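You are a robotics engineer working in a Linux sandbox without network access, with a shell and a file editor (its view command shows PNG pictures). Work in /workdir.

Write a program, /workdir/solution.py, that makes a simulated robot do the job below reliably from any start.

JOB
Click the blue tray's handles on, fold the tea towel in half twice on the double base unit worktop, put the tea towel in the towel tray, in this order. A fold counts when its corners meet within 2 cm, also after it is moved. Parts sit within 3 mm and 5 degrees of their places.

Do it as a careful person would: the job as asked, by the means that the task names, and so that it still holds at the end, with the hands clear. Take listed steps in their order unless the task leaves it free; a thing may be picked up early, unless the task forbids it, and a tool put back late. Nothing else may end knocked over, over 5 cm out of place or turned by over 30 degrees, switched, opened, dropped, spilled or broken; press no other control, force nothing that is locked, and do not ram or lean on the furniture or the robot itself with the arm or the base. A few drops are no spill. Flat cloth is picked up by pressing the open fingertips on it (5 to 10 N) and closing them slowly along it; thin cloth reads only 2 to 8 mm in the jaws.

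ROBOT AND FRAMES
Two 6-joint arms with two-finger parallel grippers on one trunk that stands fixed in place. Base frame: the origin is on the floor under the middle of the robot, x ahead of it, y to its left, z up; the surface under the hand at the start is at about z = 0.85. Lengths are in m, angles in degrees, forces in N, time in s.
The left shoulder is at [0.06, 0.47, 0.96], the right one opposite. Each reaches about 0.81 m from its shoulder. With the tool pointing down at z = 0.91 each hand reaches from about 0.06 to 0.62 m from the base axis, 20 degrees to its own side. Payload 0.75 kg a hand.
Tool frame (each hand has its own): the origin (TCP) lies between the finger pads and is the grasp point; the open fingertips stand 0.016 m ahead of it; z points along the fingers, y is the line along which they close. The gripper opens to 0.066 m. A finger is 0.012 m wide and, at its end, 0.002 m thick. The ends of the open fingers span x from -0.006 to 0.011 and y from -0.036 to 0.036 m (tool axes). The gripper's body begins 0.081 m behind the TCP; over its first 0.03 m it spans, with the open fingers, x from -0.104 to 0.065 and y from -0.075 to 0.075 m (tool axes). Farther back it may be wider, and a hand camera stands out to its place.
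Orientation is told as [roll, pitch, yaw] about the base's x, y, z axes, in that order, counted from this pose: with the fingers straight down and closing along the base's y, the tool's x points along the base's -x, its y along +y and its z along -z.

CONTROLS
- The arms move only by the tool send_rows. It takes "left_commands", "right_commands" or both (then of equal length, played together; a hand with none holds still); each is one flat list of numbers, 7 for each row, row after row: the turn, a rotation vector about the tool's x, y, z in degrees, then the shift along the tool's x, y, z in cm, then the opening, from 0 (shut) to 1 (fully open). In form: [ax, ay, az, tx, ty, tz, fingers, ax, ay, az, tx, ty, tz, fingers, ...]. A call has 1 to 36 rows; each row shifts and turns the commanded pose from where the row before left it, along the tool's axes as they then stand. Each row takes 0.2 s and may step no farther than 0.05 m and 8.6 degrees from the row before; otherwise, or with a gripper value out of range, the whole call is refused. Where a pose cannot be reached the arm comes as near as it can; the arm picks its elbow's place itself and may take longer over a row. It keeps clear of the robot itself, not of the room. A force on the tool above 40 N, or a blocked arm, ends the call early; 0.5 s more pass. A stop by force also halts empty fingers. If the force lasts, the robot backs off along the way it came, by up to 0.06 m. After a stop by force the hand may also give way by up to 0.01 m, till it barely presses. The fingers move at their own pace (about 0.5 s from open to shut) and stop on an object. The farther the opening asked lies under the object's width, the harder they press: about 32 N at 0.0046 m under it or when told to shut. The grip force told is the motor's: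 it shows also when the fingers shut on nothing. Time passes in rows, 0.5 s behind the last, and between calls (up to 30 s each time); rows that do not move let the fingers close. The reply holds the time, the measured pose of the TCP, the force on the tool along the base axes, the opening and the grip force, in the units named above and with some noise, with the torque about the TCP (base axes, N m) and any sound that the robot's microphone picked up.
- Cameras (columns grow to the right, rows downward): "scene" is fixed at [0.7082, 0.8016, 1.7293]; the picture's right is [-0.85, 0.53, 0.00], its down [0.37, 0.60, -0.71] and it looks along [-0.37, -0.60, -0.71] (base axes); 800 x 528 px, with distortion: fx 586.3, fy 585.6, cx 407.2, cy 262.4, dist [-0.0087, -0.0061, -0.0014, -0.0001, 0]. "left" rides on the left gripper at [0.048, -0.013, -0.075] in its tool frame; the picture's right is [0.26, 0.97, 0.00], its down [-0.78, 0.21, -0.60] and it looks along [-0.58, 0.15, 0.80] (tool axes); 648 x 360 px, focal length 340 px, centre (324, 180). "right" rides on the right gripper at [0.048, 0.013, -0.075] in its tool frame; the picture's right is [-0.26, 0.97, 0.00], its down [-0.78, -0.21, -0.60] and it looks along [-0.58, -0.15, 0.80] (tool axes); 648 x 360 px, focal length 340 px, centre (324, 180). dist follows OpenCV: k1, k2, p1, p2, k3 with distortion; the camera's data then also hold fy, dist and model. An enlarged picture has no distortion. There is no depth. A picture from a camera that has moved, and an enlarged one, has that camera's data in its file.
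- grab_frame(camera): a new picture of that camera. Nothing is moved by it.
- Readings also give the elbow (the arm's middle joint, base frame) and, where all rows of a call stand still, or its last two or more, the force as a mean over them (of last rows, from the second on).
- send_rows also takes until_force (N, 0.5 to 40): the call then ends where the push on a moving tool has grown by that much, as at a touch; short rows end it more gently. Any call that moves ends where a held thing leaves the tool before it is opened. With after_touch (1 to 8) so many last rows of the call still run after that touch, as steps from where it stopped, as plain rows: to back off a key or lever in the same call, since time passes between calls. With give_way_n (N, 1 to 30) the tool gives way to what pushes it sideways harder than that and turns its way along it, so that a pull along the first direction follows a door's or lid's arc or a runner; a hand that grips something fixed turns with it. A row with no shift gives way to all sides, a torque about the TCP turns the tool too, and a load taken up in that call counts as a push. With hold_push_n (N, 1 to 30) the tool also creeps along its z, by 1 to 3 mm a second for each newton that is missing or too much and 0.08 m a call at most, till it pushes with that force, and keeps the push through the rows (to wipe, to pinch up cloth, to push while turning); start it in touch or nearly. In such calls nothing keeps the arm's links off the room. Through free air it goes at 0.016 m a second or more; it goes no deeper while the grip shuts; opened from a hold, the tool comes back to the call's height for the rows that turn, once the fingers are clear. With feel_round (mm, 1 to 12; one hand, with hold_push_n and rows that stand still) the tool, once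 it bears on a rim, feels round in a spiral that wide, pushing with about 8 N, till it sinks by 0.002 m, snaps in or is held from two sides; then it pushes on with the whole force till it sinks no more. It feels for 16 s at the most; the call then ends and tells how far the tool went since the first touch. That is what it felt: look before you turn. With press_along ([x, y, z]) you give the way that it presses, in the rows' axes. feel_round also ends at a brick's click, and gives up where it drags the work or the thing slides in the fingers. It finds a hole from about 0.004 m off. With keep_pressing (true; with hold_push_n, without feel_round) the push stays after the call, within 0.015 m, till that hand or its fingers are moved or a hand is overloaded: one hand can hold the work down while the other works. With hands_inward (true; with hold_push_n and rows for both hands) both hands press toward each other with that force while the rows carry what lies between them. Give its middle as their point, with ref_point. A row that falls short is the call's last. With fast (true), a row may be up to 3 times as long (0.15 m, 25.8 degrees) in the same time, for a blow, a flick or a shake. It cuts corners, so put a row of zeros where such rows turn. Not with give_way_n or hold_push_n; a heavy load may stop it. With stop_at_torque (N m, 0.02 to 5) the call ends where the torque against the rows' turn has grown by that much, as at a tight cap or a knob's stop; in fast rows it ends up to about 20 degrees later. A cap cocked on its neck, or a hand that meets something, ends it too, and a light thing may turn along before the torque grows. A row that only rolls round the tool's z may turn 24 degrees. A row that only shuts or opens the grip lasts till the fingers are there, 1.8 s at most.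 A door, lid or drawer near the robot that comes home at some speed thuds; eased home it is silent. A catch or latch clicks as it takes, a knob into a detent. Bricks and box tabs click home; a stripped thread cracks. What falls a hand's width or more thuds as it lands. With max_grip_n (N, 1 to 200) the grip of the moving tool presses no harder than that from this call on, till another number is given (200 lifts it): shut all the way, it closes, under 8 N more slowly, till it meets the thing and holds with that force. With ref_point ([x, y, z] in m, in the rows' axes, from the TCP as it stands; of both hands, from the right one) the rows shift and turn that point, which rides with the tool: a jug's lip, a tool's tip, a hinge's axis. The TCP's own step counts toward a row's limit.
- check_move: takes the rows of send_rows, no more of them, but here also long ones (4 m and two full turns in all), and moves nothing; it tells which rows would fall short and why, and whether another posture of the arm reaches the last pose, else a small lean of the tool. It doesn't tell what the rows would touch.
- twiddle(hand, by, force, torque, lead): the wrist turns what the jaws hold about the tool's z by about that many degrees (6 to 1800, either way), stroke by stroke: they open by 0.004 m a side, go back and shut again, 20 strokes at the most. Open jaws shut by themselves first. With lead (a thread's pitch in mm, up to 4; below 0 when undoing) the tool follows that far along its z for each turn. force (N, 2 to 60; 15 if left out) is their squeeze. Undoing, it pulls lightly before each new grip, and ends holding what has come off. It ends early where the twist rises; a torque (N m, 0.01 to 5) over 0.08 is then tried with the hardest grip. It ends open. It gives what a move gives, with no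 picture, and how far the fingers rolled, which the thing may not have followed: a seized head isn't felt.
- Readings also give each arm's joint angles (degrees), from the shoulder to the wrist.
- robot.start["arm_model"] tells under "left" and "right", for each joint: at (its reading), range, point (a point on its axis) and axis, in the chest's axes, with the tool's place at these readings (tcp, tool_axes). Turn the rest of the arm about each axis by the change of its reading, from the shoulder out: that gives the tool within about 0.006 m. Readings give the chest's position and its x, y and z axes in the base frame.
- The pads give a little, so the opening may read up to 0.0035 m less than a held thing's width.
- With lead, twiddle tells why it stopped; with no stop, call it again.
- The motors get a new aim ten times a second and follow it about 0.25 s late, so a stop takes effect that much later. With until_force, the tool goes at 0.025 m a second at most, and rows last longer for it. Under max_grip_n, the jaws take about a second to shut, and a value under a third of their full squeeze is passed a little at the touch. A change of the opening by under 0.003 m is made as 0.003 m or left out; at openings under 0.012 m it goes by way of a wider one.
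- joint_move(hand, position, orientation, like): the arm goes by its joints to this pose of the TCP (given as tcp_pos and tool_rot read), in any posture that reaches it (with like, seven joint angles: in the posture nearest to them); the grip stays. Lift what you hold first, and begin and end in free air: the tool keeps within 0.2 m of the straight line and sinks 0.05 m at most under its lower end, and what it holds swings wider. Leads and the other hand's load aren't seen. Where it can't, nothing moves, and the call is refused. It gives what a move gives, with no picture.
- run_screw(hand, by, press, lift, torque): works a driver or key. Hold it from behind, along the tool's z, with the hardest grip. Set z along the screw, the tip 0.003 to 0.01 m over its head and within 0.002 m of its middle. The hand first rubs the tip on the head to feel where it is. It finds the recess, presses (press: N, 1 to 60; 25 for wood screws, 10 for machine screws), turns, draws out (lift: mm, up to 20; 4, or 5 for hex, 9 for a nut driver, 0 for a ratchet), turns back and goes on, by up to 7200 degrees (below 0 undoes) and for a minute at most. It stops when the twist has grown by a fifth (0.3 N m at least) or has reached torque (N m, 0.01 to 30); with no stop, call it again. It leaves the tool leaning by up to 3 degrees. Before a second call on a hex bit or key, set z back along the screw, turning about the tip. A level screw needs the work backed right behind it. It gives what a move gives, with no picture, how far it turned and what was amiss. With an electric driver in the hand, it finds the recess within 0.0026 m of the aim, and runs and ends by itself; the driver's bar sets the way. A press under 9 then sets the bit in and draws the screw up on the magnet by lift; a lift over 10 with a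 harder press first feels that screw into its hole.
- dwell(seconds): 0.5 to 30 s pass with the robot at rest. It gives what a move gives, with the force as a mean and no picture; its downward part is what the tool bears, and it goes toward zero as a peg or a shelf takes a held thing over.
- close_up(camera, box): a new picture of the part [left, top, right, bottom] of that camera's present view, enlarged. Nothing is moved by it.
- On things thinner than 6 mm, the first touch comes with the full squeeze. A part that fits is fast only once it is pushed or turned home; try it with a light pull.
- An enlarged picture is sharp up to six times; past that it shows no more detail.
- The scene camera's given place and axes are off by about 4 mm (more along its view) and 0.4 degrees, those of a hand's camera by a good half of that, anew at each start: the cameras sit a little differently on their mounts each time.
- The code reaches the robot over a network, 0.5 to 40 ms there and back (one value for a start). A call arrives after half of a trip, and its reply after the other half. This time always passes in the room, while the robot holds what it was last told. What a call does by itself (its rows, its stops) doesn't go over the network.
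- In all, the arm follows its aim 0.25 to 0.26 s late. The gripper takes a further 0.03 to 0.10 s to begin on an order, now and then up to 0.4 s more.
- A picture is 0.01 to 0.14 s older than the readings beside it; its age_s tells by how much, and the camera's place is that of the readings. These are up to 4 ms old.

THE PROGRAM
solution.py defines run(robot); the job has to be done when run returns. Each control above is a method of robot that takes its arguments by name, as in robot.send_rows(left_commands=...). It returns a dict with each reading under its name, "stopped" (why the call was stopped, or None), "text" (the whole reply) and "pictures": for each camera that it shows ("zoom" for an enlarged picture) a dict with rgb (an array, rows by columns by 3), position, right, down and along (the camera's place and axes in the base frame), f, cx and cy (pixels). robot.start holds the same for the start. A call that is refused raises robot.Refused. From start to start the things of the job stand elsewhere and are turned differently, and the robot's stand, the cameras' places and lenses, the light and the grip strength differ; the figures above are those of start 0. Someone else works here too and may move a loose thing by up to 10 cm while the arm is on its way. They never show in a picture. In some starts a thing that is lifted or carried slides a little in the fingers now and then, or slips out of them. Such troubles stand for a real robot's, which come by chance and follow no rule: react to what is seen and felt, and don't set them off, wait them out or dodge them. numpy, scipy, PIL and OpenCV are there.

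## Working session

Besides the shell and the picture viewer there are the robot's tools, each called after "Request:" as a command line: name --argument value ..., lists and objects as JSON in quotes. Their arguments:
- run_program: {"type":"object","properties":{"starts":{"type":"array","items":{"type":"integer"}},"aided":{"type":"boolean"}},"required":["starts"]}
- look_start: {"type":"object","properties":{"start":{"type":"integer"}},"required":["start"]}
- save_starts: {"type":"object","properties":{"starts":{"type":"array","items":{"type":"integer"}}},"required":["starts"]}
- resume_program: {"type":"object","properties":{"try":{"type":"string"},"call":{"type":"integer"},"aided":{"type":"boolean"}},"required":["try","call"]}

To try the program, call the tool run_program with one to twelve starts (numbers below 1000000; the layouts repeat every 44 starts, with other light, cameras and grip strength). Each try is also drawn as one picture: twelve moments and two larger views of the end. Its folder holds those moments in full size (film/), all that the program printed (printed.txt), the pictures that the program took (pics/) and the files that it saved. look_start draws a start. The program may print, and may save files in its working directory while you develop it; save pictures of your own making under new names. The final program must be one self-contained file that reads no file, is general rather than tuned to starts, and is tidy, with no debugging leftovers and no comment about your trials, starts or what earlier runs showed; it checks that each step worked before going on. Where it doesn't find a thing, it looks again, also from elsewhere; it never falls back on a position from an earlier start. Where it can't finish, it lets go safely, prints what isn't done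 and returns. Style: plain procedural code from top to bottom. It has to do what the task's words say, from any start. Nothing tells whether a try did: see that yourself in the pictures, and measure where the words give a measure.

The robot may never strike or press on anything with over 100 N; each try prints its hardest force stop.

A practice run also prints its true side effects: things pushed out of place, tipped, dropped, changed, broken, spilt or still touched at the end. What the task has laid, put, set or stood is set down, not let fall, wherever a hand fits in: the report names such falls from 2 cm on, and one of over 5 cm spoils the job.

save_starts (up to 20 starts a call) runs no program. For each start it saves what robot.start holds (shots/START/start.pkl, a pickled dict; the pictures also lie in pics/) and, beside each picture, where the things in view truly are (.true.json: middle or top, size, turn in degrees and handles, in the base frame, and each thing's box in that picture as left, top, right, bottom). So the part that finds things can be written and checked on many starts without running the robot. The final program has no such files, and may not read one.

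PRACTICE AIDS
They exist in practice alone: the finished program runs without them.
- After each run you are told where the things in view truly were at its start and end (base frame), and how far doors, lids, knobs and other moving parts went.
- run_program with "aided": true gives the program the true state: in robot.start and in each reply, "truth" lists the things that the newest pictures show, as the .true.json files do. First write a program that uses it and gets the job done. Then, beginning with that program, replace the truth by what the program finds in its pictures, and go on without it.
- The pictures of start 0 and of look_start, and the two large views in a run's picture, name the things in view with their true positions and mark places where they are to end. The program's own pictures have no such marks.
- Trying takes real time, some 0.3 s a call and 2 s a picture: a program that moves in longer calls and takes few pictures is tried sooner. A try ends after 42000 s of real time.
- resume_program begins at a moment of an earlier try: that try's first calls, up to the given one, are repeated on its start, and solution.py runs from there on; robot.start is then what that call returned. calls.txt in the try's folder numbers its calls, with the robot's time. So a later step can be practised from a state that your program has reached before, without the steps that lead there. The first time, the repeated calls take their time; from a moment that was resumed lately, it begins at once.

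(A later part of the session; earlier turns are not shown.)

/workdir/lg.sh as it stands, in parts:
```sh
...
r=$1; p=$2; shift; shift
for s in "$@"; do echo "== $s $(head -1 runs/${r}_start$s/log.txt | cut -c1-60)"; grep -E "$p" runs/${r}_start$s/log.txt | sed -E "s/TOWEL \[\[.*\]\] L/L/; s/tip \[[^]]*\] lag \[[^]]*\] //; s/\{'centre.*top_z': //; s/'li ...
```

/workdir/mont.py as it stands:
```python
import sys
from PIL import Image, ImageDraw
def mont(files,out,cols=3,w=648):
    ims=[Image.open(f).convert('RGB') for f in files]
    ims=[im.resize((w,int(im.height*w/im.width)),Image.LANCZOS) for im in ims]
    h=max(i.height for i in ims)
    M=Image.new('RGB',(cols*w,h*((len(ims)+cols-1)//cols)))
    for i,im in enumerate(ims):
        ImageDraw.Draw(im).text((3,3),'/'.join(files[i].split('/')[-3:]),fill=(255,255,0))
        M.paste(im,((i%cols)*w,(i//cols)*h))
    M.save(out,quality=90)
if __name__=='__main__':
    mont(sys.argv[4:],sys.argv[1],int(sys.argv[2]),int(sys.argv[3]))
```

```bash
cd /workdir; cat > sp.py <<'E'
import sys, numpy as np, ast
for line in sys.stdin:
    if not line.strip(): continue
    s, c = line.split(None, 1); c = np.array(ast.literal_eval(c.strip())) * 1000
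    d = np.linalg.norm(c[:, None] - c, axis=2); d2 = np.linalg.norm((c[:, None] - c)[..., :2], axis=2)
    print(s, 'max3d %.1f xy %.1f' % (d.max(), d2.max()), ' '.join('%d%d:%.0f' % (i, j, d[i, j]) for i, j in ((0, 3), (1, 2), (0, 1), (3, 2), (0, 2), (1, 3))))
E
python sp.py <<'E'
1000 [[0.374, -0.298, 0.856], [0.381, -0.306, 0.861], [0.379, -0.294, 0.862], [0.383, -0.317, 0.855]]
1001 [[0.355, -0.297, 0.855], [0.36, -0.308, 0.86], [0.357, -0.3, 0.864], [0.364, -0.313, 0.855]]
1002 [[0.293, -0.218, 0.855], [0.301, -0.229, 0.861], [0.296, -0.224, 0.864], [0.305, -0.227, 0.855]]
1003 [[0.343, -0.184, 0.856], [0.351, -0.202, 0.861], [0.348, -0.187, 0.864], [0.348, -0.192, 0.855]]
1004 [[0.322, -0.205, 0.855], [0.32, -0.227, 0.86], [0.315, -0.219, 0.862], [0.329, -0.22, 0.855]]
1005 [[0.284, -0.193, 0.855], [0.293, -0.206, 0.86], [0.287, -0.201, 0.864], [0.295, -0.203, 0.855]]
1006 [[0.278, -0.23, 0.87], [0.288, -0.238, 0.861], [0.284, -0.224, 0.866], [0.282, -0.236, 0.855]]
1007 [[0.345, -0.193, 0.856], [0.351, -0.209, 0.862], [0.35, -0.201, 0.865], [0.351, -0.208, 0.855]]
1008 [[0.327, -0.339, 0.856], [0.34, -0.35, 0.861], [0.338, -0.339, 0.863], [0.338, -0.351, 0.855]]
1009 [[0.337, -0.253, 0.865], [0.349, -0.255, 0.861], [0.349, -0.244, 0.864], [0.343, -0.267, 0.855]]
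1010 [[0.293, -0.271, 0.855], [0.302, -0.284, 0.86], [0.298, -0.275, 0.864], [0.301, -0.277, 0.855]]
1011 [[0.335, -0.285, 0.855], [0.352, -0.297, 0.86], [0.348, -0.283, 0.862], [0.341, -0.291, 0.855]]
E
for s in 1000 1001 1002 1003 1004 1005 1006 1007 1008 1009 1010 1011; do echo "$s $(cat runs/029_start$s/printed.txt | tr '\n' ' ') $(grep -E 'SNAPS|UNDONE' runs/029_start$s/log.txt | tr '\n' ' ') still: $(grep -E 'still|tray moved' runs/029_start$s/log.txt | sed -E 's/.*(still|moved)//' | tr -d ' ' | tr '\n' ' ')"; done
```

```text
1000 max3d 24.4 xy 23.3 03:21 12:12 01:12 32:24 02:9 13:13
1001 max3d 18.4 xy 18.4 03:18 12:9 01:13 32:17 02:10 13:8
1002 max3d 15.0 xy 15.0 03:15 12:8 01:15 32:13 02:11 13:7
1003 max3d 20.3 xy 19.7 03:9 12:16 01:20 32:10 02:10 13:12
1004 max3d 22.6 xy 22.1 03:17 12:10 01:23 32:16 02:17 13:12
1005 max3d 16.6 xy 15.8 03:15 12:9 01:17 32:12 02:12 13:6
1006 max3d 16.6 xy 14.6 03:17 12:15 01:16 32:16 02:9 13:9
1007 max3d 18.1 xy 17.1 03:16 12:9 01:18 32:12 02:13 13:7
1008 max3d 17.7 xy 17.0 03:16 12:11 01:18 32:14 02:13 13:6
1009 max3d 25.4 xy 23.8 03:18 12:11 01:13 32:25 02:15 13:15
1010 max3d 16.6 xy 15.8 03:10 12:11 01:17 32:10 02:11 13:9
1011 max3d 21.4 xy 20.8 03:8 12:15 01:21 32:13 02:15 13:13
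1000  100.7 SNAPS 2  289.6 UNDONE []  still: 0.97[0,0,0] 0.97[0,0,0] 0.76[1,0,0] 0.82[-2,-1,0] 0.99[0,0,0] [0,0,0] 
1001  103.1 SNAPS 2  313.5 UNDONE []  still: 0.97[0,0,0] 0.99[-1,0,0] 0.76[1,0,0] 0.83[-3,0,0] 0.83[-2,0,0] 1.0[0,0,0] [0,0,0] 
1002  99.7 SNAPS 2  283.4 UNDONE []  still: 0.98[0,0,0] 1.0[0,0,0] 0.79[0,0,0] 0.8[0,0,0] 0.98[0,0,0] [0,0,0] 
1003  106.8 SNAPS 2  295.2 UNDONE []  still: 0.96[0,0,0] 0.96[0,0,0] 0.63[0,0,0] 0.78[-2,0,0] 0.98[0,0,0] [0,0,0] 
1004  93.1 SNAPS 2  258.4 UNDONE []  still: 1.0[0,0,0] 0.98[0,0,0] 0.83[1,0,0] 0.95[0,0,0] [1,0,0] 
1005  96.3 SNAPS 2  279.9 UNDONE []  still: 1.0[0,0,0] 1.0[0,0,0] 0.82[0,0,0] 0.95[0,-1,0] 0.99[0,0,0] [0,0,0] 
1006  96.9 SNAPS 2  301.5 UNDONE []  still: 0.99[0,0,0] 0.98[0,0,0] 0.74[1,0,0] 0.82[0,-1,0] 0.81[0,-2,0] 0.96[0,1,0] [0,0,0] 
1007  102.8 SNAPS 2  287.1 UNDONE []  still: 0.97[0,0,0] 0.97[0,0,0] 0.89[-1,0,0] 0.86[-1,1,0] 1.0[0,0,0] [0,0,0] 
1008  98.0 SNAPS 2  290.7 UNDONE []  still: 1.0[0,0,0] 1.0[0,0,0] 0.79[0,0,0] 0.78[0,0,0] 0.98[0,0,0] [0,0,0] 
1009  98.0 SNAPS 2  290.6 UNDONE []  still: 0.99[0,0,0] 1.0[0,0,0] 0.85[0,0,0] 0.82[0,0,0] 1.0[0,0,0] 0.98[1,-1,0] [0,0,0] 
1010  98.8 SNAPS 2  269.7 UNDONE []  still: 0.99[0,0,0] 1.0[-1,0,0] 0.82[0,0,0] 1.0[0,1,0] [0,0,0] 
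1011  143.4 SNAPS 2  343.9 UNDONE []  still: 1.0[8,0,0] 1.0[0,0,0] 1.0[0,0,0] 0.71[1,0,0] 0.71[-1,-1,0] 0.99[0,0,0] 0.98[0,-1,0] [0,0,0] 
```

```bash
cd /workdir; for s in 1000 1009 1003 1004 1011 1002 1005 1010; do echo "== $s"; grep -E 'cal |TAB1|LOOK|TAB2|shut|STOP' runs/029_start$s/log.txt | sed -E "s/true \(tool\) \[\[[^]]*\], \[[^]]*\]\]//; s/true \(tool\) \[[^]]*\]//; s/(far )?vs truth \[[^]]*\]//; s/under \[[^]]*\]//; s/F \[[^]]*\]//g; s/, /,/g" | cut -c1-110; done; head -30 runs/029_start1011/log.txt | cut -c1-150
```

```text
== 1000
19.8 cal [7,7]
127.6 LOOK take1 left 0.98 vs scene [0,-3,-1]
127.6 LOOK take1 right 0.9 vs scene [0,1,-1]
136.0    shut l err [2,0,2]  w 0.0018 r err [2,-3,1]  w 0.0016 
137.1 TAB1 left 0.98 taut [-16,16]  drawn [-15,3] [0,0]
137.1 TAB1 right 0.98 taut [-15,-11]  drawn [-15,3] [0,0]
141.8 LOOK land1 left 0.81 moved [1,-3,0]  w 0.0017
141.8 LOOK land1 right 0.88 moved [0,-1,0]  w 0.0016
153.9 LOOK strip left 1.0 vs rigid [0,0,0]   gap [21,4,2]
153.9 LOOK strip right 0.83 vs rigid [2,1,0]   gap [-12,5,2]
197.3 LOOK take2 left 0.76 vs scene [0,-3,1]
197.3 LOOK take2 right 0.94 vs scene [0,5,-1]
205.5    shut l err [1,1,3]  w 0.0023 r err [4,-2,4]  w 0.0023 
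207.9 TAB2 0.98 plain [-20,-16,0] far end lag [6,6,0] free length 353   
255.9 LOOK take3 right 0.93 vs scene [1,3,-1]
264.1    shut r err [4,-2,3]  w 0.0032 
== 1009
20.2 cal [7,7]
124.3 LOOK take1 left 0.98 vs scene [0,-1,1]
124.3 LOOK take1 right 0.91 vs scene [2,1,0]
133.0    shut l err [0,2,-1]  w 0.0016 r err [0,0,4]  w 0.0016 
134.2 TAB1 left 0.99 taut [-13,12]  drawn [-15,1] [0,0]
134.2 TAB1 right 0.99 taut [-9,-15]  drawn [-14,1] [0,0]
139.0 LOOK land1 left 0.79 moved [2,-6,0]  w 0.0016
139.0 LOOK land1 right 0.9 moved [3,1,0]  w 0.0016
150.9 LOOK strip left 1.0 vs rigid [1,0,0]   gap [12,11,2]
150.9 LOOK strip right 0.92 vs rigid [1,0,0]   gap [-4,5,2]
193.6 LOOK take2 left 0.74 vs scene [2,0,1]
193.6 LOOK take2 right 0.92 vs scene [1,2,-1]
202.6    shut l err [1,1,4]  w 0.0022 r err [2,0,4]  w 0.0022 
204.6 TAB2 0.98 plain [-18,-15,0] far end lag [4,3,0] free length 352   
257.7 LOOK take3 right 0.88 vs scene [-2,-1,-2]
265.9    shut r err [1,0,4]  w 0.0032 
== 1003
20.5 cal [7,7]
132.9 LOOK take1 left 0.98 vs scene [-4,-1,0]
132.9 LOOK take1 right 0.92 vs scene [0,-3,2]
141.5    shut l err [0,1,0]  w 0.0016 r err [2,-1,2]  w 0.0016 
142.6 TAB1 left 0.92 taut [-16,14]  drawn [-15,-1] [0,0]
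142.6 TAB1 right 0.92 taut [-13,-14]  drawn [-18,-1] [0,0]
147.5 LOOK land1 left 0.83 moved [0,-4,0]  w 0.0016
147.5 LOOK land1 right 0.91 moved [3,0,0]  w 0.0016
159.3 LOOK strip left 0.93 vs rigid [-1,-5,0]   gap [6,6,2]
159.3 LOOK strip right 0.75 vs rigid [1,1,0]   gap [-14,8,2]
203.8 LOOK take2 left 0.78 vs scene [3,-1,-2]
203.8 LOOK take2 right 0.91 vs scene [0,-2,-1]
212.6    shut l err [2,1,1]  w 0.0022 r err [3,-1,4]  w 0.0022 
213.9 TAB2 0.87 plain [-23,-18,0] far end lag [6,3,0] free length 351   
261.9 LOOK take3 right 0.88 vs scene [-5,-2,-2]
270.3    shut r err [2,1,5]  w 0.0036 
== 1004
21.8 cal [7,7]
119.2 LOOK take1 left 0.97 vs scene [-1,0,0]
119.2 LOOK take1 right 0.89 vs scene [-1,-2,1]
128.0    shut l err [-1,0,-2]  w 0.0017 r err [4,-1,2]  w 0.0017 
129.1 TAB1 left 1.0 taut [-14,14]  drawn [-16,-1] [0,0]
129.1 TAB1 right 1.0 taut [-20,-13]  drawn [-18,-1] [0,0]
133.9 LOOK land1 left 0.7 moved [2,-4,0]  w 0.0017
133.9 LOOK land1 right 0.86 moved [3,-2,0]  w 0.0017
146.8 LOOK strip left 0.99 vs rigid [0,0,0]   gap [14,8,2]
146.8 LOOK strip right 0.92 vs rigid [1,0,0]   gap [-9,6,2]
172.0 LOOK take2 left 0.83 vs scene [3,3,-1]
172.0 LOOK take2 right 0.91 vs scene [0,-1,0]
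180.3    shut l err [3,3,1]  w 0.0023 r err [3,0,4]  w 0.0023 
181.7 TAB2 0.98 plain [-20,-17,0] far end lag [5,4,0] free length 352   
225.0 LOOK take3 right 0.91 vs scene [-1,-3,-1]
233.4    shut r err [3,1,6]  w 0.0034 
== 1011
20.0 cal [7,7]
65.0 cal [7,7]
168.7 LOOK take1 left 0.98 vs scene [0,-1,0]
168.7 LOOK take1 right 0.9 vs scene [1,-2,-1]
177.1    shut l err [1,1,1]  w 0.0017 r err [1,1,2]  w 0.0017 
178.3 TAB1 left 1.0 taut [-14,13]  drawn [-13,-2] [0,0]
178.3 TAB1 right 1.0 taut [-12,-15]  drawn [-15,-2] [0,0]
183.4 LOOK land1 left 0.73 moved [-3,-8,0]  w 0.0017
183.4 LOOK land1 right 0.88 moved [2,-1,0]  w 0.0017
196.1 LOOK strip left 0.95 vs rigid [1,-4,0]   gap [14,9,2]
196.1 LOOK strip right 0.89 vs rigid [2,2,0]   gap [-13,8,2]
240.9 LOOK take2 left 0.8 vs scene [2,-5,2]
240.9 LOOK take2 right 0.91 vs scene [1,-2,0]
249.5    shut l err [5,2,4]  w 0.0024 r err [4,-2,5]  w 0.0024 
251.4 TAB2 0.89 plain [-22,-16,0] far end lag [6,3,0] free length 347   
310.5 LOOK take3 right 0.88 vs scene [-2,-3,0]
318.8    shut r err [1,2,4]  w 0.0037 
== 1002
21.3 cal [7,7]
125.8 LOOK take1 left 0.99 vs scene [-1,0,0]
125.8 LOOK take1 right 0.9 vs scene [0,0,0]
134.6    shut l err [1,0,0]  w 0.0017 r err [1,-2,2]  w 0.0015 
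135.7 TAB1 left 1.0 taut [-13,15]  drawn [-13,-2] [0,0]
135.7 TAB1 right 1.0 taut [-11,-13]  drawn [-16,-2] [0,0]
140.6 LOOK land1 left 1.0 moved [-1,0,0]  w 0.0017
140.6 LOOK land1 right 0.87 moved [3,-1,0]  w 0.0015
152.6 LOOK strip left 0.97 vs rigid [0,0,0]   gap [11,7,2]
152.6 LOOK strip right 0.92 vs rigid [1,0,0]   gap [-8,8,2]
195.9 LOOK take2 left 0.79 vs scene [2,-1,-1]
195.9 LOOK take2 right 0.91 vs scene [0,-1,0]
204.6    shut l err [2,-1,1]  w 0.0022 r err [2,-1,4]  w 0.0022 
206.1 TAB2 0.95 plain [-20,-15,0] far end lag [6,0,0] free length 354   
249.8 LOOK take3 right 0.92 vs scene [-1,0,0]
258.3    shut r err [2,-1,4]  w 0.0036 
== 1005
21.5 cal [7,7]
122.3 LOOK take1 left 0.98 vs scene [-1,-1,0]
122.3 LOOK take1 right 0.94 vs scene [0,-1,-1]
130.7    shut l err [0,1,0]  w 0.0017 r err [1,0,2]  w 0.0019 
131.9 TAB1 left 1.0 taut [-13,15]  drawn [-14,-2] [0,0]
131.9 TAB1 right 1.0 taut [-10,-15]  drawn [-16,-2] [0,0]
136.7 LOOK land1 left 0.94 moved [0,5,0]  w 0.0017
136.7 LOOK land1 right 0.92 moved [2,-1,0]  w 0.0019
148.8 LOOK strip left 0.96 vs rigid [0,0,0]   gap [11,4,2]
148.8 LOOK strip right 0.95 vs rigid [0,-1,0]   gap [-7,9,2]
192.1 LOOK take2 left 0.83 vs scene [3,2,0]
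192.1 LOOK take2 right 0.91 vs scene [-1,-1,0]
200.5    shut l err [2,0,1]  w 0.0023 r err [1,-1,3]  w 0.0023 
201.8 TAB2 0.96 plain [-21,-15,0] far end lag [5,1,0] free length 354   
246.8 LOOK take3 right 0.94 vs scene [-3,-2,0]
255.0    shut r err [1,0,6]  w 0.0036 
== 1010
19.5 cal [7,7]
124.9 LOOK take1 left 0.98 vs scene [-1,0,-1]
124.9 LOOK take1 right 0.89 vs scene [1,0,-2]
126.9    STOP None | left hand out of reach,approached as far as the arm can: row 1 (row 1: the arm would meet
133.8    shut l err [0,1,-1]  w 0.0017 r err [1,0,0]  w 0.0017 
134.9 TAB1 left 1.0 taut [-14,15]  drawn [-15,-3] [0,0]
134.9 TAB1 right 1.0 taut [-17,-15]  drawn [-19,-3] [0,0]
139.8 LOOK land1 left 0.75 moved [-5,2,0]  w 0.0017
139.8 LOOK land1 right 0.85 moved [3,-2,0]  w 0.0017
152.0 LOOK strip left 0.96 vs rigid [0,-1,0]   gap [9,5,2]
152.0 LOOK strip right 0.93 vs rigid [0,1,0]   gap [-5,12,2]
177.1 LOOK take2 left 0.79 vs scene [1,-4,1]
177.1 LOOK take2 right 0.92 vs scene [-3,-2,-1]
185.5    shut l err [2,1,2]  w 0.0025 r err [4,-1,3]  w 0.0025 
187.0 TAB2 0.94 plain [-23,-15,0] far end lag [5,0,0] free length 354   
235.8 LOOK take3 right 0.92 vs scene [-5,-2,-1]
244.2    shut r err [4,0,4]  w 0.0036 
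0.0 start
2.6    find here 0.87 [51, 11, 0]
20.0 cal [7, 7]
47.4    still 1.0 [8, 0, 0]
47.4    find here 0.99 [8, 0, 0]
65.0 cal [7, 7]
89.7    still 1.0 [0, 0, 0]
89.7    tray 0.86
89.7    handle 0.96
89.7 TRAY ([430, -356, 850], np.float64(87.9)) [422, -300, 854] []
94.0 HANDLE 0.99 vs scene [2, 1, 2] yaw -0.1
98.1    gripped r err [-1, 1, -1] F [-1, 0, 4] w 0.0194 
98.9    held 0.75 [0, 0, 1] [-0.2  0.  -0.2]
101.1 TONGUE 0.39 [0, -1, 0] [-0.1 -0.  -0.2]
101.1    held 0.76 [0, 0, 0] [0.1 0.1 0. ]
102.8 TONGUE 0.11 [0, 1, 0] [ 0.   0.  -0.1]
102.8    held 0.38 [0, 0, -1] [0.1 0.  0.1]
105.3    seat [-0.2  0.2  2.7] [3.0, 1.0, 10.0]
107.0    press 10 [0.1 0.7 8.5] [1.0, 1.0, 16.0]
108.7    press 18 [-0.2  1.1  8.5] [-2.0, -2.0, 20.0]
109.6    SOUND heard: snap
110.4    press 26 [-0.3  1.1  7.4] [-0.0, 0.0, 26.0]
117.4    tray 0.82
117.4    handle 1.0
117.4 TRAY ([430, -355, 850], np.float64(88.0)) [419, -390, 854] []
121.2 HANDLE 0.99 vs scene [2, 2, 2] yaw -0.0
125.3    gripped r err [0, 0, -1] F [-1, 1, 4] w 0.0194 
126.1    held 0.76 [0, 0, 1] [-0.2  0.   0.2]
128.3 TONGUE 0.5 [-1, -1, 0] [ 0.2 -0.1  0.1]
128.3    held 0.78 [0, 0, 0] [-0.1  0.1 -0.1]
```

```bash
cd /workdir; for s in 3 335 526 49 97 192 600 611 622 633 645 656; do echo "== $s"; grep -E 'LOOK (land1|strip|take2)|TAB2' runs/028_start$s/log.txt | sed -E "s/^[0-9.]+ //; s/, /,/g; s/w 0.00[0-9]+//" | cut -c1-190; done
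```

```text
== 3
LOOK land1 left 0.51 moved [-1,-1,0] vs truth [1,-2,1] 
LOOK land1 right 0.9 moved [1,0,0] vs truth [-1,0,0] 
LOOK strip left 0.94 vs rigid [0,-1,0] vs truth [4,0,0] under [0,-1,3] gap [13,4,2]
LOOK strip right 0.8 vs rigid [2,1,0] vs truth [-1,0,-1] under [-3,1,2] gap [-16,7,2]
LOOK take2 left 0.77 vs scene [1,2,-1]
LOOK take2 right 0.93 vs scene [-1,2,-1]
TAB2 0.94 plain [-25,-17,0] far end lag [8,12,0] free length 350 true (tool) [[2,0,-13],[14,0,-27]] far vs truth [0,-4] under [0,-1]
== 335
LOOK land1 left 1.0 moved [2,2,0] vs truth [2,3,1] 
LOOK land1 right 0.92 moved [1,-1,0] vs truth [2,1,0] 
LOOK strip left 0.96 vs rigid [0,-1,0] vs truth [-1,-1,2] under [0,2,3] gap [5,6,2]
LOOK strip right 0.91 vs rigid [0,0,0] vs truth [0,0,1] under [0,2,2] gap [-9,10,2]
LOOK take2 left 0.82 vs scene [0,-5,1]
LOOK take2 right 0.92 vs scene [0,-1,0]
TAB2 0.92 plain [-18,-15,0] far end lag [1,-8,0] free length 353 true (tool) [[-1,0,-10],[6,2,-20]] far vs truth [2,-1] under [4,-2]
== 526
LOOK land1 left 0.81 moved [-1,-8,0] vs truth [2,-8,1] 
LOOK land1 right 0.9 moved [2,-2,0] vs truth [-1,-1,0] 
LOOK strip left 0.85 vs rigid [-8,-2,0] vs truth [2,0,-1] under [0,-7,3] gap [8,9,2]
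LOOK strip right 0.82 vs rigid [-1,2,0] vs truth [-1,-2,1] under [-4,-1,2] gap [-20,8,2]
LOOK take2 left 0.79 vs scene [1,-5,2]
LOOK take2 right 0.93 vs scene [-2,-1,-1]
TAB2 0.82 plain [-24,-20,0] far end lag [5,3,0] free length 349 true (tool) [[-1,-1,-12],[12,-1,-30]] far vs truth [0,-3] under [-4,0]
== 49
LOOK land1 left 0.41 moved [0,-4,0] vs truth [1,-4,1] 
LOOK land1 right 0.93 moved [0,-1,0] vs truth [1,0,0] 
LOOK strip left 0.94 vs rigid [-1,-2,0] vs truth [1,-2,1] under [0,-1,3] gap [9,4,2]
LOOK strip right 0.88 vs rigid [1,0,0] vs truth [0,-1,0] under [0,0,2] gap [-16,7,2]
LOOK take2 left 0.74 vs scene [2,-1,2]
LOOK take2 right 0.91 vs scene [-1,-1,0]
TAB2 0.87 plain [-22,-18,0] far end lag [9,13,0] free length 353 true (tool) [[-1,0,-11],[7,1,-25]] far vs truth [2,0] under [3,0]
== 97
LOOK land1 left 0.79 moved [-7,2,0] vs truth [-3,2,1] 
LOOK land1 right 0.9 moved [3,0,0] vs truth [0,1,0] 
LOOK strip left 0.93 vs rigid [0,1,0] vs truth [2,0,2] under [-4,3,3] gap [12,7,2]
LOOK strip right 0.81 vs rigid [1,-1,0] vs truth [0,-2,1] under [1,2,1] gap [-10,8,2]
LOOK take2 left 0.78 vs scene [3,-3,-1]
LOOK take2 right 0.9 vs scene [0,-1,0]
TAB2 0.86 plain [-20,-15,0] far end lag [3,-3,0] free length 356 true (tool) [[1,0,-9],[5,1,-20]] far vs truth [1,-3] under [5,2]
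== 192
LOOK land1 left 0.97 moved [-2,1,0] vs truth [0,0,1] 
LOOK land1 right 0.96 moved [1,-2,0] vs truth [-1,-2,0] 
LOOK strip left 0.9 vs rigid [1,0,0] vs truth [1,0,2] under [-1,1,3] gap [8,6,2]
LOOK strip right 0.91 vs rigid [0,-1,0] vs truth [-1,-2,0] under [-2,0,2] gap [-16,9,2]
LOOK take2 left 0.78 vs scene [-1,3,-1]
LOOK take2 right 0.91 vs scene [0,1,0]
TAB2 0.88 plain [-21,-18,0] far end lag [7,9,0] free length 355 true (tool) [[3,-1,-10],[12,1,-25]] far vs truth [0,-4] under [1,0]
== 600
LOOK land1 left 0.82 moved [3,-3,0] vs truth [6,-3,1] 
LOOK land1 right 0.93 moved [4,0,0] vs truth [2,1,0] 
LOOK strip left 0.96 vs rigid [1,1,0] vs truth [0,0,0] under [3,-2,3] gap [6,9,2]
LOOK strip right 0.92 vs rigid [1,-2,0] vs truth [1,-2,-2] under [1,1,2] gap [-16,4,2]
LOOK take2 left 0.81 vs scene [5,-2,-2]
LOOK take2 right 0.92 vs scene [1,1,0]
TAB2 0.95 plain [-20,-17,0] far end lag [4,5,0] free length 353 true (tool) [[-1,0,-10],[9,0,-23]] far vs truth [1,-4] under [-2,-8]
== 611
LOOK land1 left 0.72 moved [-6,0,0] vs truth [-3,-1,1] 
LOOK land1 right 0.91 moved [0,0,0] vs truth [-2,0,0] 
LOOK strip left 0.91 vs rigid [0,-1,0] vs truth [2,-1,3] under [-2,0,3] gap [6,7,2]
LOOK strip right 0.76 vs rigid [2,0,0] vs truth [-1,0,1] under [-8,1,1] gap [-7,8,2]
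LOOK take2 left 0.81 vs scene [2,-3,2]
LOOK take2 right 0.93 vs scene [2,2,-2]
TAB2 0.83 plain [-17,-16,0] far end lag [4,-1,0] free length 355 true (tool) [[5,-1,-11],[15,-1,-26]] far vs truth [0,-2] under [2,1]
== 622
LOOK land1 left 0.91 moved [2,-1,0] vs truth [5,0,1] 
LOOK land1 right 0.96 moved [2,-2,0] vs truth [0,-1,0] 
LOOK strip left 0.96 vs rigid [0,-1,0] vs truth [1,-1,1] under [2,-1,3] gap [10,5,2]
LOOK strip right 0.89 vs rigid [0,0,0] vs truth [0,1,-1] under [0,0,2] gap [-14,9,2]
LOOK take2 left 0.75 vs scene [-2,0,1]
LOOK take2 right 0.9 vs scene [-3,-1,-1]
TAB2 0.96 plain [-26,-16,0] far end lag [9,12,0] free length 349 true (tool) [[-4,0,-13],[5,1,-25]] far vs truth [0,-1] under [1,-3]
== 633
LOOK land1 left 0.71 moved [-2,-3,0] vs truth [1,-3,1] 
LOOK land1 right 0.87 moved [2,-1,0] vs truth [0,0,0] 
LOOK strip left 0.9 vs rigid [1,-2,0] vs truth [2,-1,1] under [-1,-3,3] gap [8,7,2]
LOOK strip right 0.85 vs rigid [2,0,0] vs truth [-1,-3,0] under [-2,1,2] gap [-18,8,2]
LOOK take2 left 0.77 vs scene [5,-3,0]
LOOK take2 right 0.91 vs scene [2,3,-2]
TAB2 0.79 plain [-20,-19,0] far end lag [8,6,0] free length 354 true (tool) [[3,-1,-11],[14,1,-27]] far vs truth [0,-2] under [0,2]
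== 645
LOOK land1 left 0.65 moved [0,-6,0] vs truth [0,-6,1] 
LOOK land1 right 0.93 moved [0,-1,0] vs truth [0,0,0] 
LOOK strip left 0.94 vs rigid [0,-1,0] vs truth [2,1,2] under [0,0,3] gap [11,9,2]
LOOK strip right 0.93 vs rigid [0,1,0] vs truth [0,0,0] under [1,1,2] gap [-12,12,2]
LOOK take2 left 0.76 vs scene [7,-2,-1]
LOOK take2 right 0.92 vs scene [0,2,0]
TAB2 0.93 plain [-23,-18,0] far end lag [4,6,0] free length 352 true (tool) [[0,1,-13],[7,0,-26]] far vs truth [1,-2] under [2,0]
== 656
LOOK land1 left 0.92 moved [-2,-1,0] vs truth [1,-1,1] 
LOOK land1 right 0.93 moved [0,-1,0] vs truth [0,0,0] 
LOOK strip left 0.95 vs rigid [0,-1,0] vs truth [1,-2,0] under [0,-1,3] gap [10,4,2]
LOOK strip right 0.87 vs rigid [0,0,0] vs truth [0,-2,0] under [-3,1,2] gap [-14,5,2]
LOOK take2 left 0.81 vs scene [1,-2,2]
LOOK take2 right 0.9 vs scene [-3,2,1]
TAB2 0.88 plain [-24,-16,0] far end lag [8,6,0] free length 351 true (tool) [[-2,1,-12],[10,2,-26]] far vs truth [2,-2] under [3,-3]
```

```bash
cd /workdir; ls runs/028_start526 | grep -E '^k' | tr '\n' ' '; echo; python mont.py v/m.png 3 520 $(for s in 526 97 656; do ls runs/028_start$s/k*_down_z.png | tail -1; done) $(for s in 526 97 656; do ls runs/028_start$s/k*_land2_r.png | tail -1; done) $(for s in 526 97 656; do ls runs/028_start$s/k*_far2_z.png | tail -1; done)
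```

```text
k000_start_z.png k001_cal_l.png k002_cal_r.png k003_cal_l.png k004_cal_r.png k005_cal_l.png k006_cal_r.png k007_cal_l.png k008_cal_r.png k009_cal_l.png k010_cal_r.png k011_cal_l.png k012_cal_r.png k013_cal_l.png k014_cal_r.png k015_flat_z.png k016_tray_z.png k017_tray_z.png k018_handle_r.png k019_held_r.png k020_tongue_r.png k021_over_r.png k022_tray_z.png k023_tray_z.png k024_handle_r.png k025_held_r.png k026_tongue_r.png k027_over_r.png k028_over_z.png k029_over_z.png k030_over_z.png k031_flat_z.png k032_flat_z.png k033_flat_z.png k034_take1_l.png k035_take1_r.png k036_drawn1_z.png k037_hover1_z.png k038_land1_l.png k039_land1_r.png k040_down_z.png k041_fold1_z.png k042_strip_z.png k043_strip_z.png k044_strip_z.png k045_strip_z.png k046_turned_z.png k047_turned_z.png k048_turned_z.png k049_turned_z.png k050_turned_z.png k051_turned_z.png k052_turned_z.png k053_take2_l.png k054_take2_r.png k055_far2_z.png k056_hover2_z.png k057_land2_r.png k058_down_z.png k059_fold2_z.png k060_fold2_z.png k061_fold2_z.png k062_packet_z.png k063_packet_z.png k064_packet_z.png k065_take3_r.png k066_held3_z.png k067_hanging_z.png k068_tray3_z.png k069_tray3_z.png k070_laid_z.png k071_end_z.png kept.pkl 
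```

View /workdir/v/m.png

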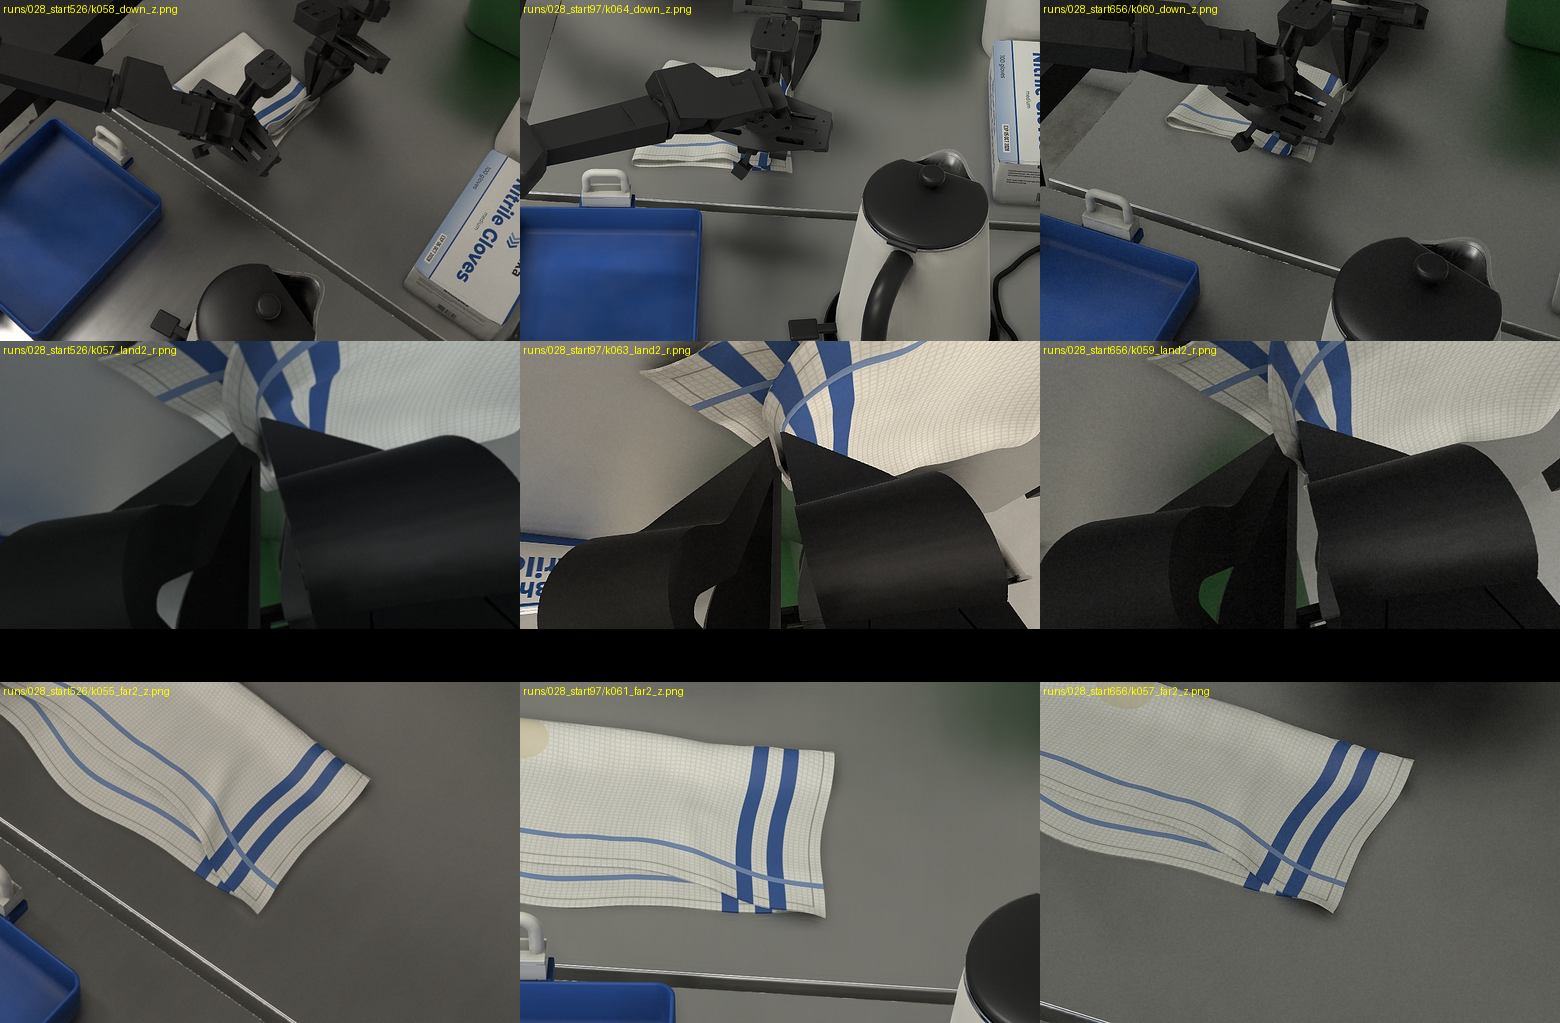

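Request:
run_program --starts '[1000,1003,1004,1009,1011]' --aided true

```text
start 1000: the program ran to its end; ended at 292 s after 195 calls; force stops 0; side effects: none; picture: runs/030_start1000/film.png
truly, at the start (base frame, m): towel tray middle [0.471, -0.364, 0.876], turned -89.0 degrees; tray handle middle [0.46, -0.309, 0.877], turned -93.0 degrees; tray handle middle [0.462, -0.399, 0.877], turned -85.0 degrees; tea towel middle [0.52, -0.016, 0.851], its own corners [[0.352, 0.172, 0.855], [0.369, -0.191, 0.854], [0.67, -0.193, 0.852], [0.653, 0.17, 0.851]], 100% lying open; double base unit worktop top [0.648, 0.135, 0.85], turned -90.0 degrees; cloth tray top [0.471, -0.364, 0.854], turned -89.0 degrees; steel mixing bowl middle [0.48, 0.34, 0.912], turned -90.0 degrees; kettle switch middle [0.65, -0.419, 0.888], turned to 0.0 degrees (shut 0.0, open 14.0); kettle lid middle [0.759, -0.404, 1.065], turned to -0.0 degrees (shut 0.0, open 82.0); food waste caddy lid middle [0.779, 0.33, 1.045], turned to -0.0 degrees (shut 0.0, open 108.0); mug middle [0.64, -0.59, 0.897], turned -120.0 degrees; electric kettle middle [0.749, -0.43, 0.964], turned -110.0 degrees; food waste caddy middle [0.78, 0.33, 0.944], turned -90.0 degrees
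truly, at the end (base frame, m): towel tray middle [0.464, -0.359, 0.876], turned -88.0 degrees; tray handle middle [0.459, -0.231, 0.913], turned -88.0 degrees; tray handle middle [0.47, -0.487, 0.913], turned -88.0 degrees; tea towel middle [0.453, -0.345, 0.859], its own corners [[0.36, -0.279, 0.876], [0.364, -0.29, 0.87], [0.363, -0.278, 0.874], [0.36, -0.289, 0.855]], 27% lying open; double base unit worktop top [0.648, 0.135, 0.85], turned -90.0 degrees; cloth tray top [0.464, -0.359, 0.854], turned -88.0 degrees; steel mixing bowl middle [0.48, 0.34, 0.912], turned -90.0 degrees
truly, parts that move: kettle switch turns from 0 (shut) to 14 (open) degrees: 0 at the start, 0 to 0 on the way, 0 at the end; kettle lid turns from 0 (shut) to 82 (open) degrees: -0 at the start, -0 to -0 on the way, -0 at the end; food waste caddy lid turns from 0 (shut) to 108 (open) degrees: -0 at the start, -0 to -0 on the way, -0 at the end; right double base unit door turns from 0 (shut) to 108 (open) degrees: 0 at the start, 0 to 0 on the way, 0 at the end; food waste caddy handle turns from -94 (shut) to 94 (open) degrees: -94 at the start, -94 to -94 on the way, -94 at the end; left double base unit door turns from 0 (shut) to 108 (open) degrees: 0 at the start, 0 to 0 on the way, 0 at the end; top drawer slides from 0 (shut) to 565 (open) mm: 0 at the start, 0 to 0 on the way, 0 at the end; second drawer slides from 0 (shut) to 565 (open) mm: 0 at the start, 0 to 0 on the way, 0 at the end

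start 1003: the program ran to its end; ended at 295 s after 189 calls; force stops 0; side effects: none; picture: runs/030_start1003/film.png
truly, at the start (base frame, m): towel tray middle [0.434, -0.261, 0.876], turned 0.0 degrees; tray handle middle [0.379, -0.271, 0.877], turned -4.0 degrees; tray handle middle [0.469, -0.271, 0.877], turned 4.0 degrees; tea towel middle [0.475, 0.077, 0.851], its own corners [[0.302, 0.261, 0.855], [0.329, -0.102, 0.854], [0.629, -0.095, 0.852], [0.603, 0.267, 0.851]], 100% lying open; double base unit worktop top [0.598, 0.235, 0.85], turned -90.0 degrees; cloth tray top [0.434, -0.261, 0.854], turned 0.0 degrees; kettle switch middle [0.6, -0.319, 0.888], turned to 0.0 degrees (shut 0.0, open 14.0); kettle lid middle [0.709, -0.303, 1.065], turned to -0.0 degrees (shut 0.0, open 82.0)
truly, at the end (base frame, m): towel tray middle [0.431, -0.262, 0.876], turned 0.0 degrees; tray handle middle [0.303, -0.263, 0.913], turned 0.0 degrees; tray handle middle [0.559, -0.261, 0.913], turned 1.0 degrees; tea towel middle [0.432, -0.263, 0.86], its own corners [[0.335, -0.193, 0.855], [0.345, -0.201, 0.861], [0.343, -0.19, 0.863], [0.345, -0.204, 0.855]], 27% lying open; double base unit worktop top [0.598, 0.235, 0.85], turned -90.0 degrees; cloth tray top [0.431, -0.262, 0.854], turned 0.0 degrees; steel mixing bowl middle [0.43, 0.44, 0.912], turned -90.0 degrees
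truly, parts that move: kettle switch turns from 0 (shut) to 14 (open) degrees: 0 at the start, 0 to 0 on the way, 0 at the end; kettle lid turns from 0 (shut) to 82 (open) degrees: -0 at the start, -0 to -0 on the way, -0 at the end; food waste caddy lid turns from 0 (shut) to 108 (open) degrees: -0 at the start, -0 to -0 on the way, -0 at the end; food waste caddy handle turns from -94 (shut) to 94 (open) degrees: -94 at the start, -94 to -94 on the way, -94 at the end; right double base unit door turns from 0 (shut) to 108 (open) degrees: 0 at the start, 0 to 0 on the way, 0 at the end; left double base unit door turns from 0 (shut) to 108 (open) degrees: 0 at the start, 0 to 0 on the way, 0 at the end; top drawer slides from 0 (shut) to 565 (open) mm: 0 at the start, 0 to 0 on the way, 0 at the end; second drawer slides from 0 (shut) to 565 (open) mm: 0 at the start, 0 to 0 on the way, 0 at the end

start 1004: the program ran to its end; ended at 268 s after 181 calls; force stops 0; side effects: none; picture: runs/030_start1004/film.png
truly, at the start (base frame, m): towel tray middle [0.403, -0.295, 0.876], turned -92.0 degrees; tray handle middle [0.394, -0.239, 0.877], turned -96.0 degrees; tray handle middle [0.392, -0.329, 0.877], turned -88.0 degrees; tea towel middle [0.493, 0.085, 0.851], its own corners [[0.318, 0.267, 0.855], [0.349, -0.095, 0.854], [0.649, -0.086, 0.852], [0.619, 0.276, 0.851]], 100% lying open; double base unit worktop top [0.598, 0.235, 0.85], turned -90.0 degrees; cloth tray top [0.403, -0.295, 0.854], turned -92.0 degrees; kettle switch middle [0.6, -0.319, 0.888], turned to 0.0 degrees (shut 0.0, open 14.0); kettle lid middle [0.709, -0.303, 1.065], turned to -0.0 degrees (shut 0.0, open 82.0)
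truly, at the end (base frame, m): towel tray middle [0.402, -0.292, 0.876], turned -92.0 degrees; tray handle middle [0.407, -0.164, 0.913], turned -92.0 degrees; tray handle middle [0.398, -0.42, 0.913], turned -92.0 degrees; tea towel middle [0.409, -0.29, 0.859], its own corners [[0.307, -0.224, 0.856], [0.316, -0.237, 0.861], [0.313, -0.222, 0.865], [0.314, -0.231, 0.855]], 28% lying open; double base unit worktop top [0.598, 0.235, 0.85], turned -90.0 degrees; cloth tray top [0.402, -0.292, 0.854], turned -92.0 degrees; steel mixing bowl middle [0.43, 0.44, 0.912], turned -90.0 degrees
truly, parts that move: kettle switch turns from 0 (shut) to 14 (open) degrees: 0 at the start, 0 to 0 on the way, 0 at the end; kettle lid turns from 0 (shut) to 82 (open) degrees: -0 at the start, -0 to -0 on the way, -0 at the end; food waste caddy lid turns from 0 (shut) to 108 (open) degrees: -0 at the start, -0 to -0 on the way, -0 at the end; right double base unit door turns from 0 (shut) to 108 (open) degrees: 0 at the start, 0 to 0 on the way, 0 at the end; food waste caddy handle turns from -94 (shut) to 94 (open) degrees: -94 at the start, -94 to -94 on the way, -94 at the end; top drawer slides from 0 (shut) to 565 (open) mm: 0 at the start, 0 to 0 on the way, 0 at the end; second drawer slides from 0 (shut) to 565 (open) mm: 0 at the start, 0 to 0 on the way, 0 at the end; third drawer slides from 0 (shut) to 565 (open) mm: 0 at the start, 0 to 0 on the way, 0 at the end

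start 1009: the program ran to its end; ended at 279 s after 188 calls; force stops 0; side effects: none; picture: runs/030_start1009/film.png
truly, at the start (base frame, m): towel tray middle [0.429, -0.327, 0.876], turned 82.0 degrees; tray handle middle [0.431, -0.383, 0.877], turned 78.0 degrees; tray handle middle [0.444, -0.294, 0.877], turned 86.0 degrees; tea towel middle [0.522, 0.085, 0.851], its own corners [[0.355, 0.275, 0.855], [0.37, -0.088, 0.854], [0.67, -0.093, 0.852], [0.656, 0.27, 0.851]], 100% lying open; double base unit worktop top [0.648, 0.235, 0.85], turned -90.0 degrees; cloth tray top [0.429, -0.327, 0.854], turned 82.0 degrees; steel mixing bowl middle [0.48, 0.44, 0.912], turned -90.0 degrees; food waste caddy lid middle [0.779, 0.43, 1.045], turned to -0.0 degrees (shut 0.0, open 108.0); food waste caddy middle [0.78, 0.43, 0.944], turned -90.0 degrees; kettle switch middle [0.65, -0.319, 0.888], turned to 0.0 degrees (shut 0.0, open 14.0)
truly, at the end (base frame, m): towel tray middle [0.43, -0.325, 0.876], turned 81.0 degrees; tray handle middle [0.41, -0.452, 0.913], turned 81.0 degrees; tray handle middle [0.449, -0.199, 0.913], turned 82.0 degrees; tea towel middle [0.433, -0.327, 0.859], its own corners [[0.341, -0.244, 0.855], [0.353, -0.259, 0.862], [0.351, -0.246, 0.865], [0.346, -0.256, 0.855]], 28% lying open; double base unit worktop top [0.648, 0.235, 0.85], turned -90.0 degrees; cloth tray top [0.43, -0.325, 0.854], turned 81.0 degrees; steel mixing bowl middle [0.48, 0.44, 0.912], turned -90.0 degrees
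truly, parts that move: food waste caddy lid turns from 0 (shut) to 108 (open) degrees: -0 at the start, -0 to -0 on the way, -0 at the end; kettle switch turns from 0 (shut) to 14 (open) degrees: 0 at the start, 0 to 0 on the way, 0 at the end; right double base unit door turns from 0 (shut) to 108 (open) degrees: 0 at the start, 0 to 0 on the way, 0 at the end; kettle lid turns from 0 (shut) to 82 (open) degrees: -0 at the start, -0 to -0 on the way, -0 at the end; food waste caddy handle turns from -94 (shut) to 94 (open) degrees: -94 at the start, -94 to -94 on the way, -94 at the end; top drawer slides from 0 (shut) to 565 (open) mm: 0 at the start, 0 to 0 on the way, 0 at the end; left double base unit door turns from 0 (shut) to 108 (open) degrees: 0 at the start, 0 to 0 on the way, 0 at the end; second drawer slides from 0 (shut) to 565 (open) mm: 0 at the start, 0 to 0 on the way, 0 at the end

start 1011: the program ran to its end; ended at 329 s after 224 calls; force stops 0; side effects: none; picture: runs/030_start1011/film.png
truly, at the start (base frame, m): towel tray middle [0.434, -0.355, 0.876], turned -92.0 degrees; tray handle middle [0.426, -0.3, 0.877], turned -96.0 degrees; tray handle middle [0.423, -0.39, 0.877], turned -88.0 degrees; tea towel middle [0.523, 0.054, 0.851], its own corners [[0.344, 0.232, 0.855], [0.383, -0.129, 0.854], [0.683, -0.113, 0.852], [0.644, 0.248, 0.851]], 100% lying open; double base unit worktop top [0.648, 0.185, 0.85], turned -90.0 degrees; cloth tray top [0.434, -0.355, 0.854], turned -92.0 degrees; steel mixing bowl middle [0.48, 0.39, 0.912], turned -90.0 degrees; food waste caddy lid middle [0.779, 0.38, 1.045], turned to -0.0 degrees (shut 0.0, open 108.0); kettle switch middle [0.65, -0.369, 0.888],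 turned to 0.0 degrees (shut 0.0, open 14.0); mug middle [0.64, -0.54, 0.897], turned -120.0 degrees; food waste caddy middle [0.78, 0.38, 0.944], turned -90.0 degrees; kettle lid middle [0.759, -0.353, 1.065], turned to -0.0 degrees (shut 0.0, open 82.0)
truly, at the end (base frame, m): towel tray middle [0.432, -0.354, 0.876], turned -92.0 degrees; tray handle middle [0.437, -0.226, 0.913], turned -92.0 degrees; tray handle middle [0.427, -0.482, 0.913], turned -92.0 degrees; tea towel middle [0.431, -0.355, 0.859], its own corners [[0.334, -0.275, 0.855], [0.347, -0.291, 0.861], [0.345, -0.281, 0.863], [0.341, -0.287, 0.855]], 28% lying open; double base unit worktop top [0.648, 0.185, 0.85], turned -90.0 degrees; cloth tray top [0.432, -0.354, 0.854], turned -92.0 degrees; steel mixing bowl middle [0.48, 0.39, 0.912], turned -90.0 degrees
truly, parts that move: food waste caddy lid turns from 0 (shut) to 108 (open) degrees: -0 at the start, -0 to -0 on the way, -0 at the end; kettle switch turns from 0 (shut) to 14 (open) degrees: 0 at the start, 0 to 0 on the way, 0 at the end; kettle lid turns from 0 (shut) to 82 (open) degrees: -0 at the start, -0 to -0 on the way, -0 at the end; food waste caddy handle turns from -94 (shut) to 94 (open) degrees: -94 at the start, -94 to -94 on the way, -94 at the end; right double base unit door turns from 0 (shut) to 108 (open) degrees: 0 at the start, 0 to 0 on the way, 0 at the end; left double base unit door turns from 0 (shut) to 108 (open) degrees: 0 at the start, 0 to 0 on the way, 0 at the end; top drawer slides from 0 (shut) to 565 (open) mm: 0 at the start, 0 to 0 on the way, 0 at the end; second drawer slides from 0 (shut) to 565 (open) mm: 0 at the start, 0 to 0 on the way, 0 at the end
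```

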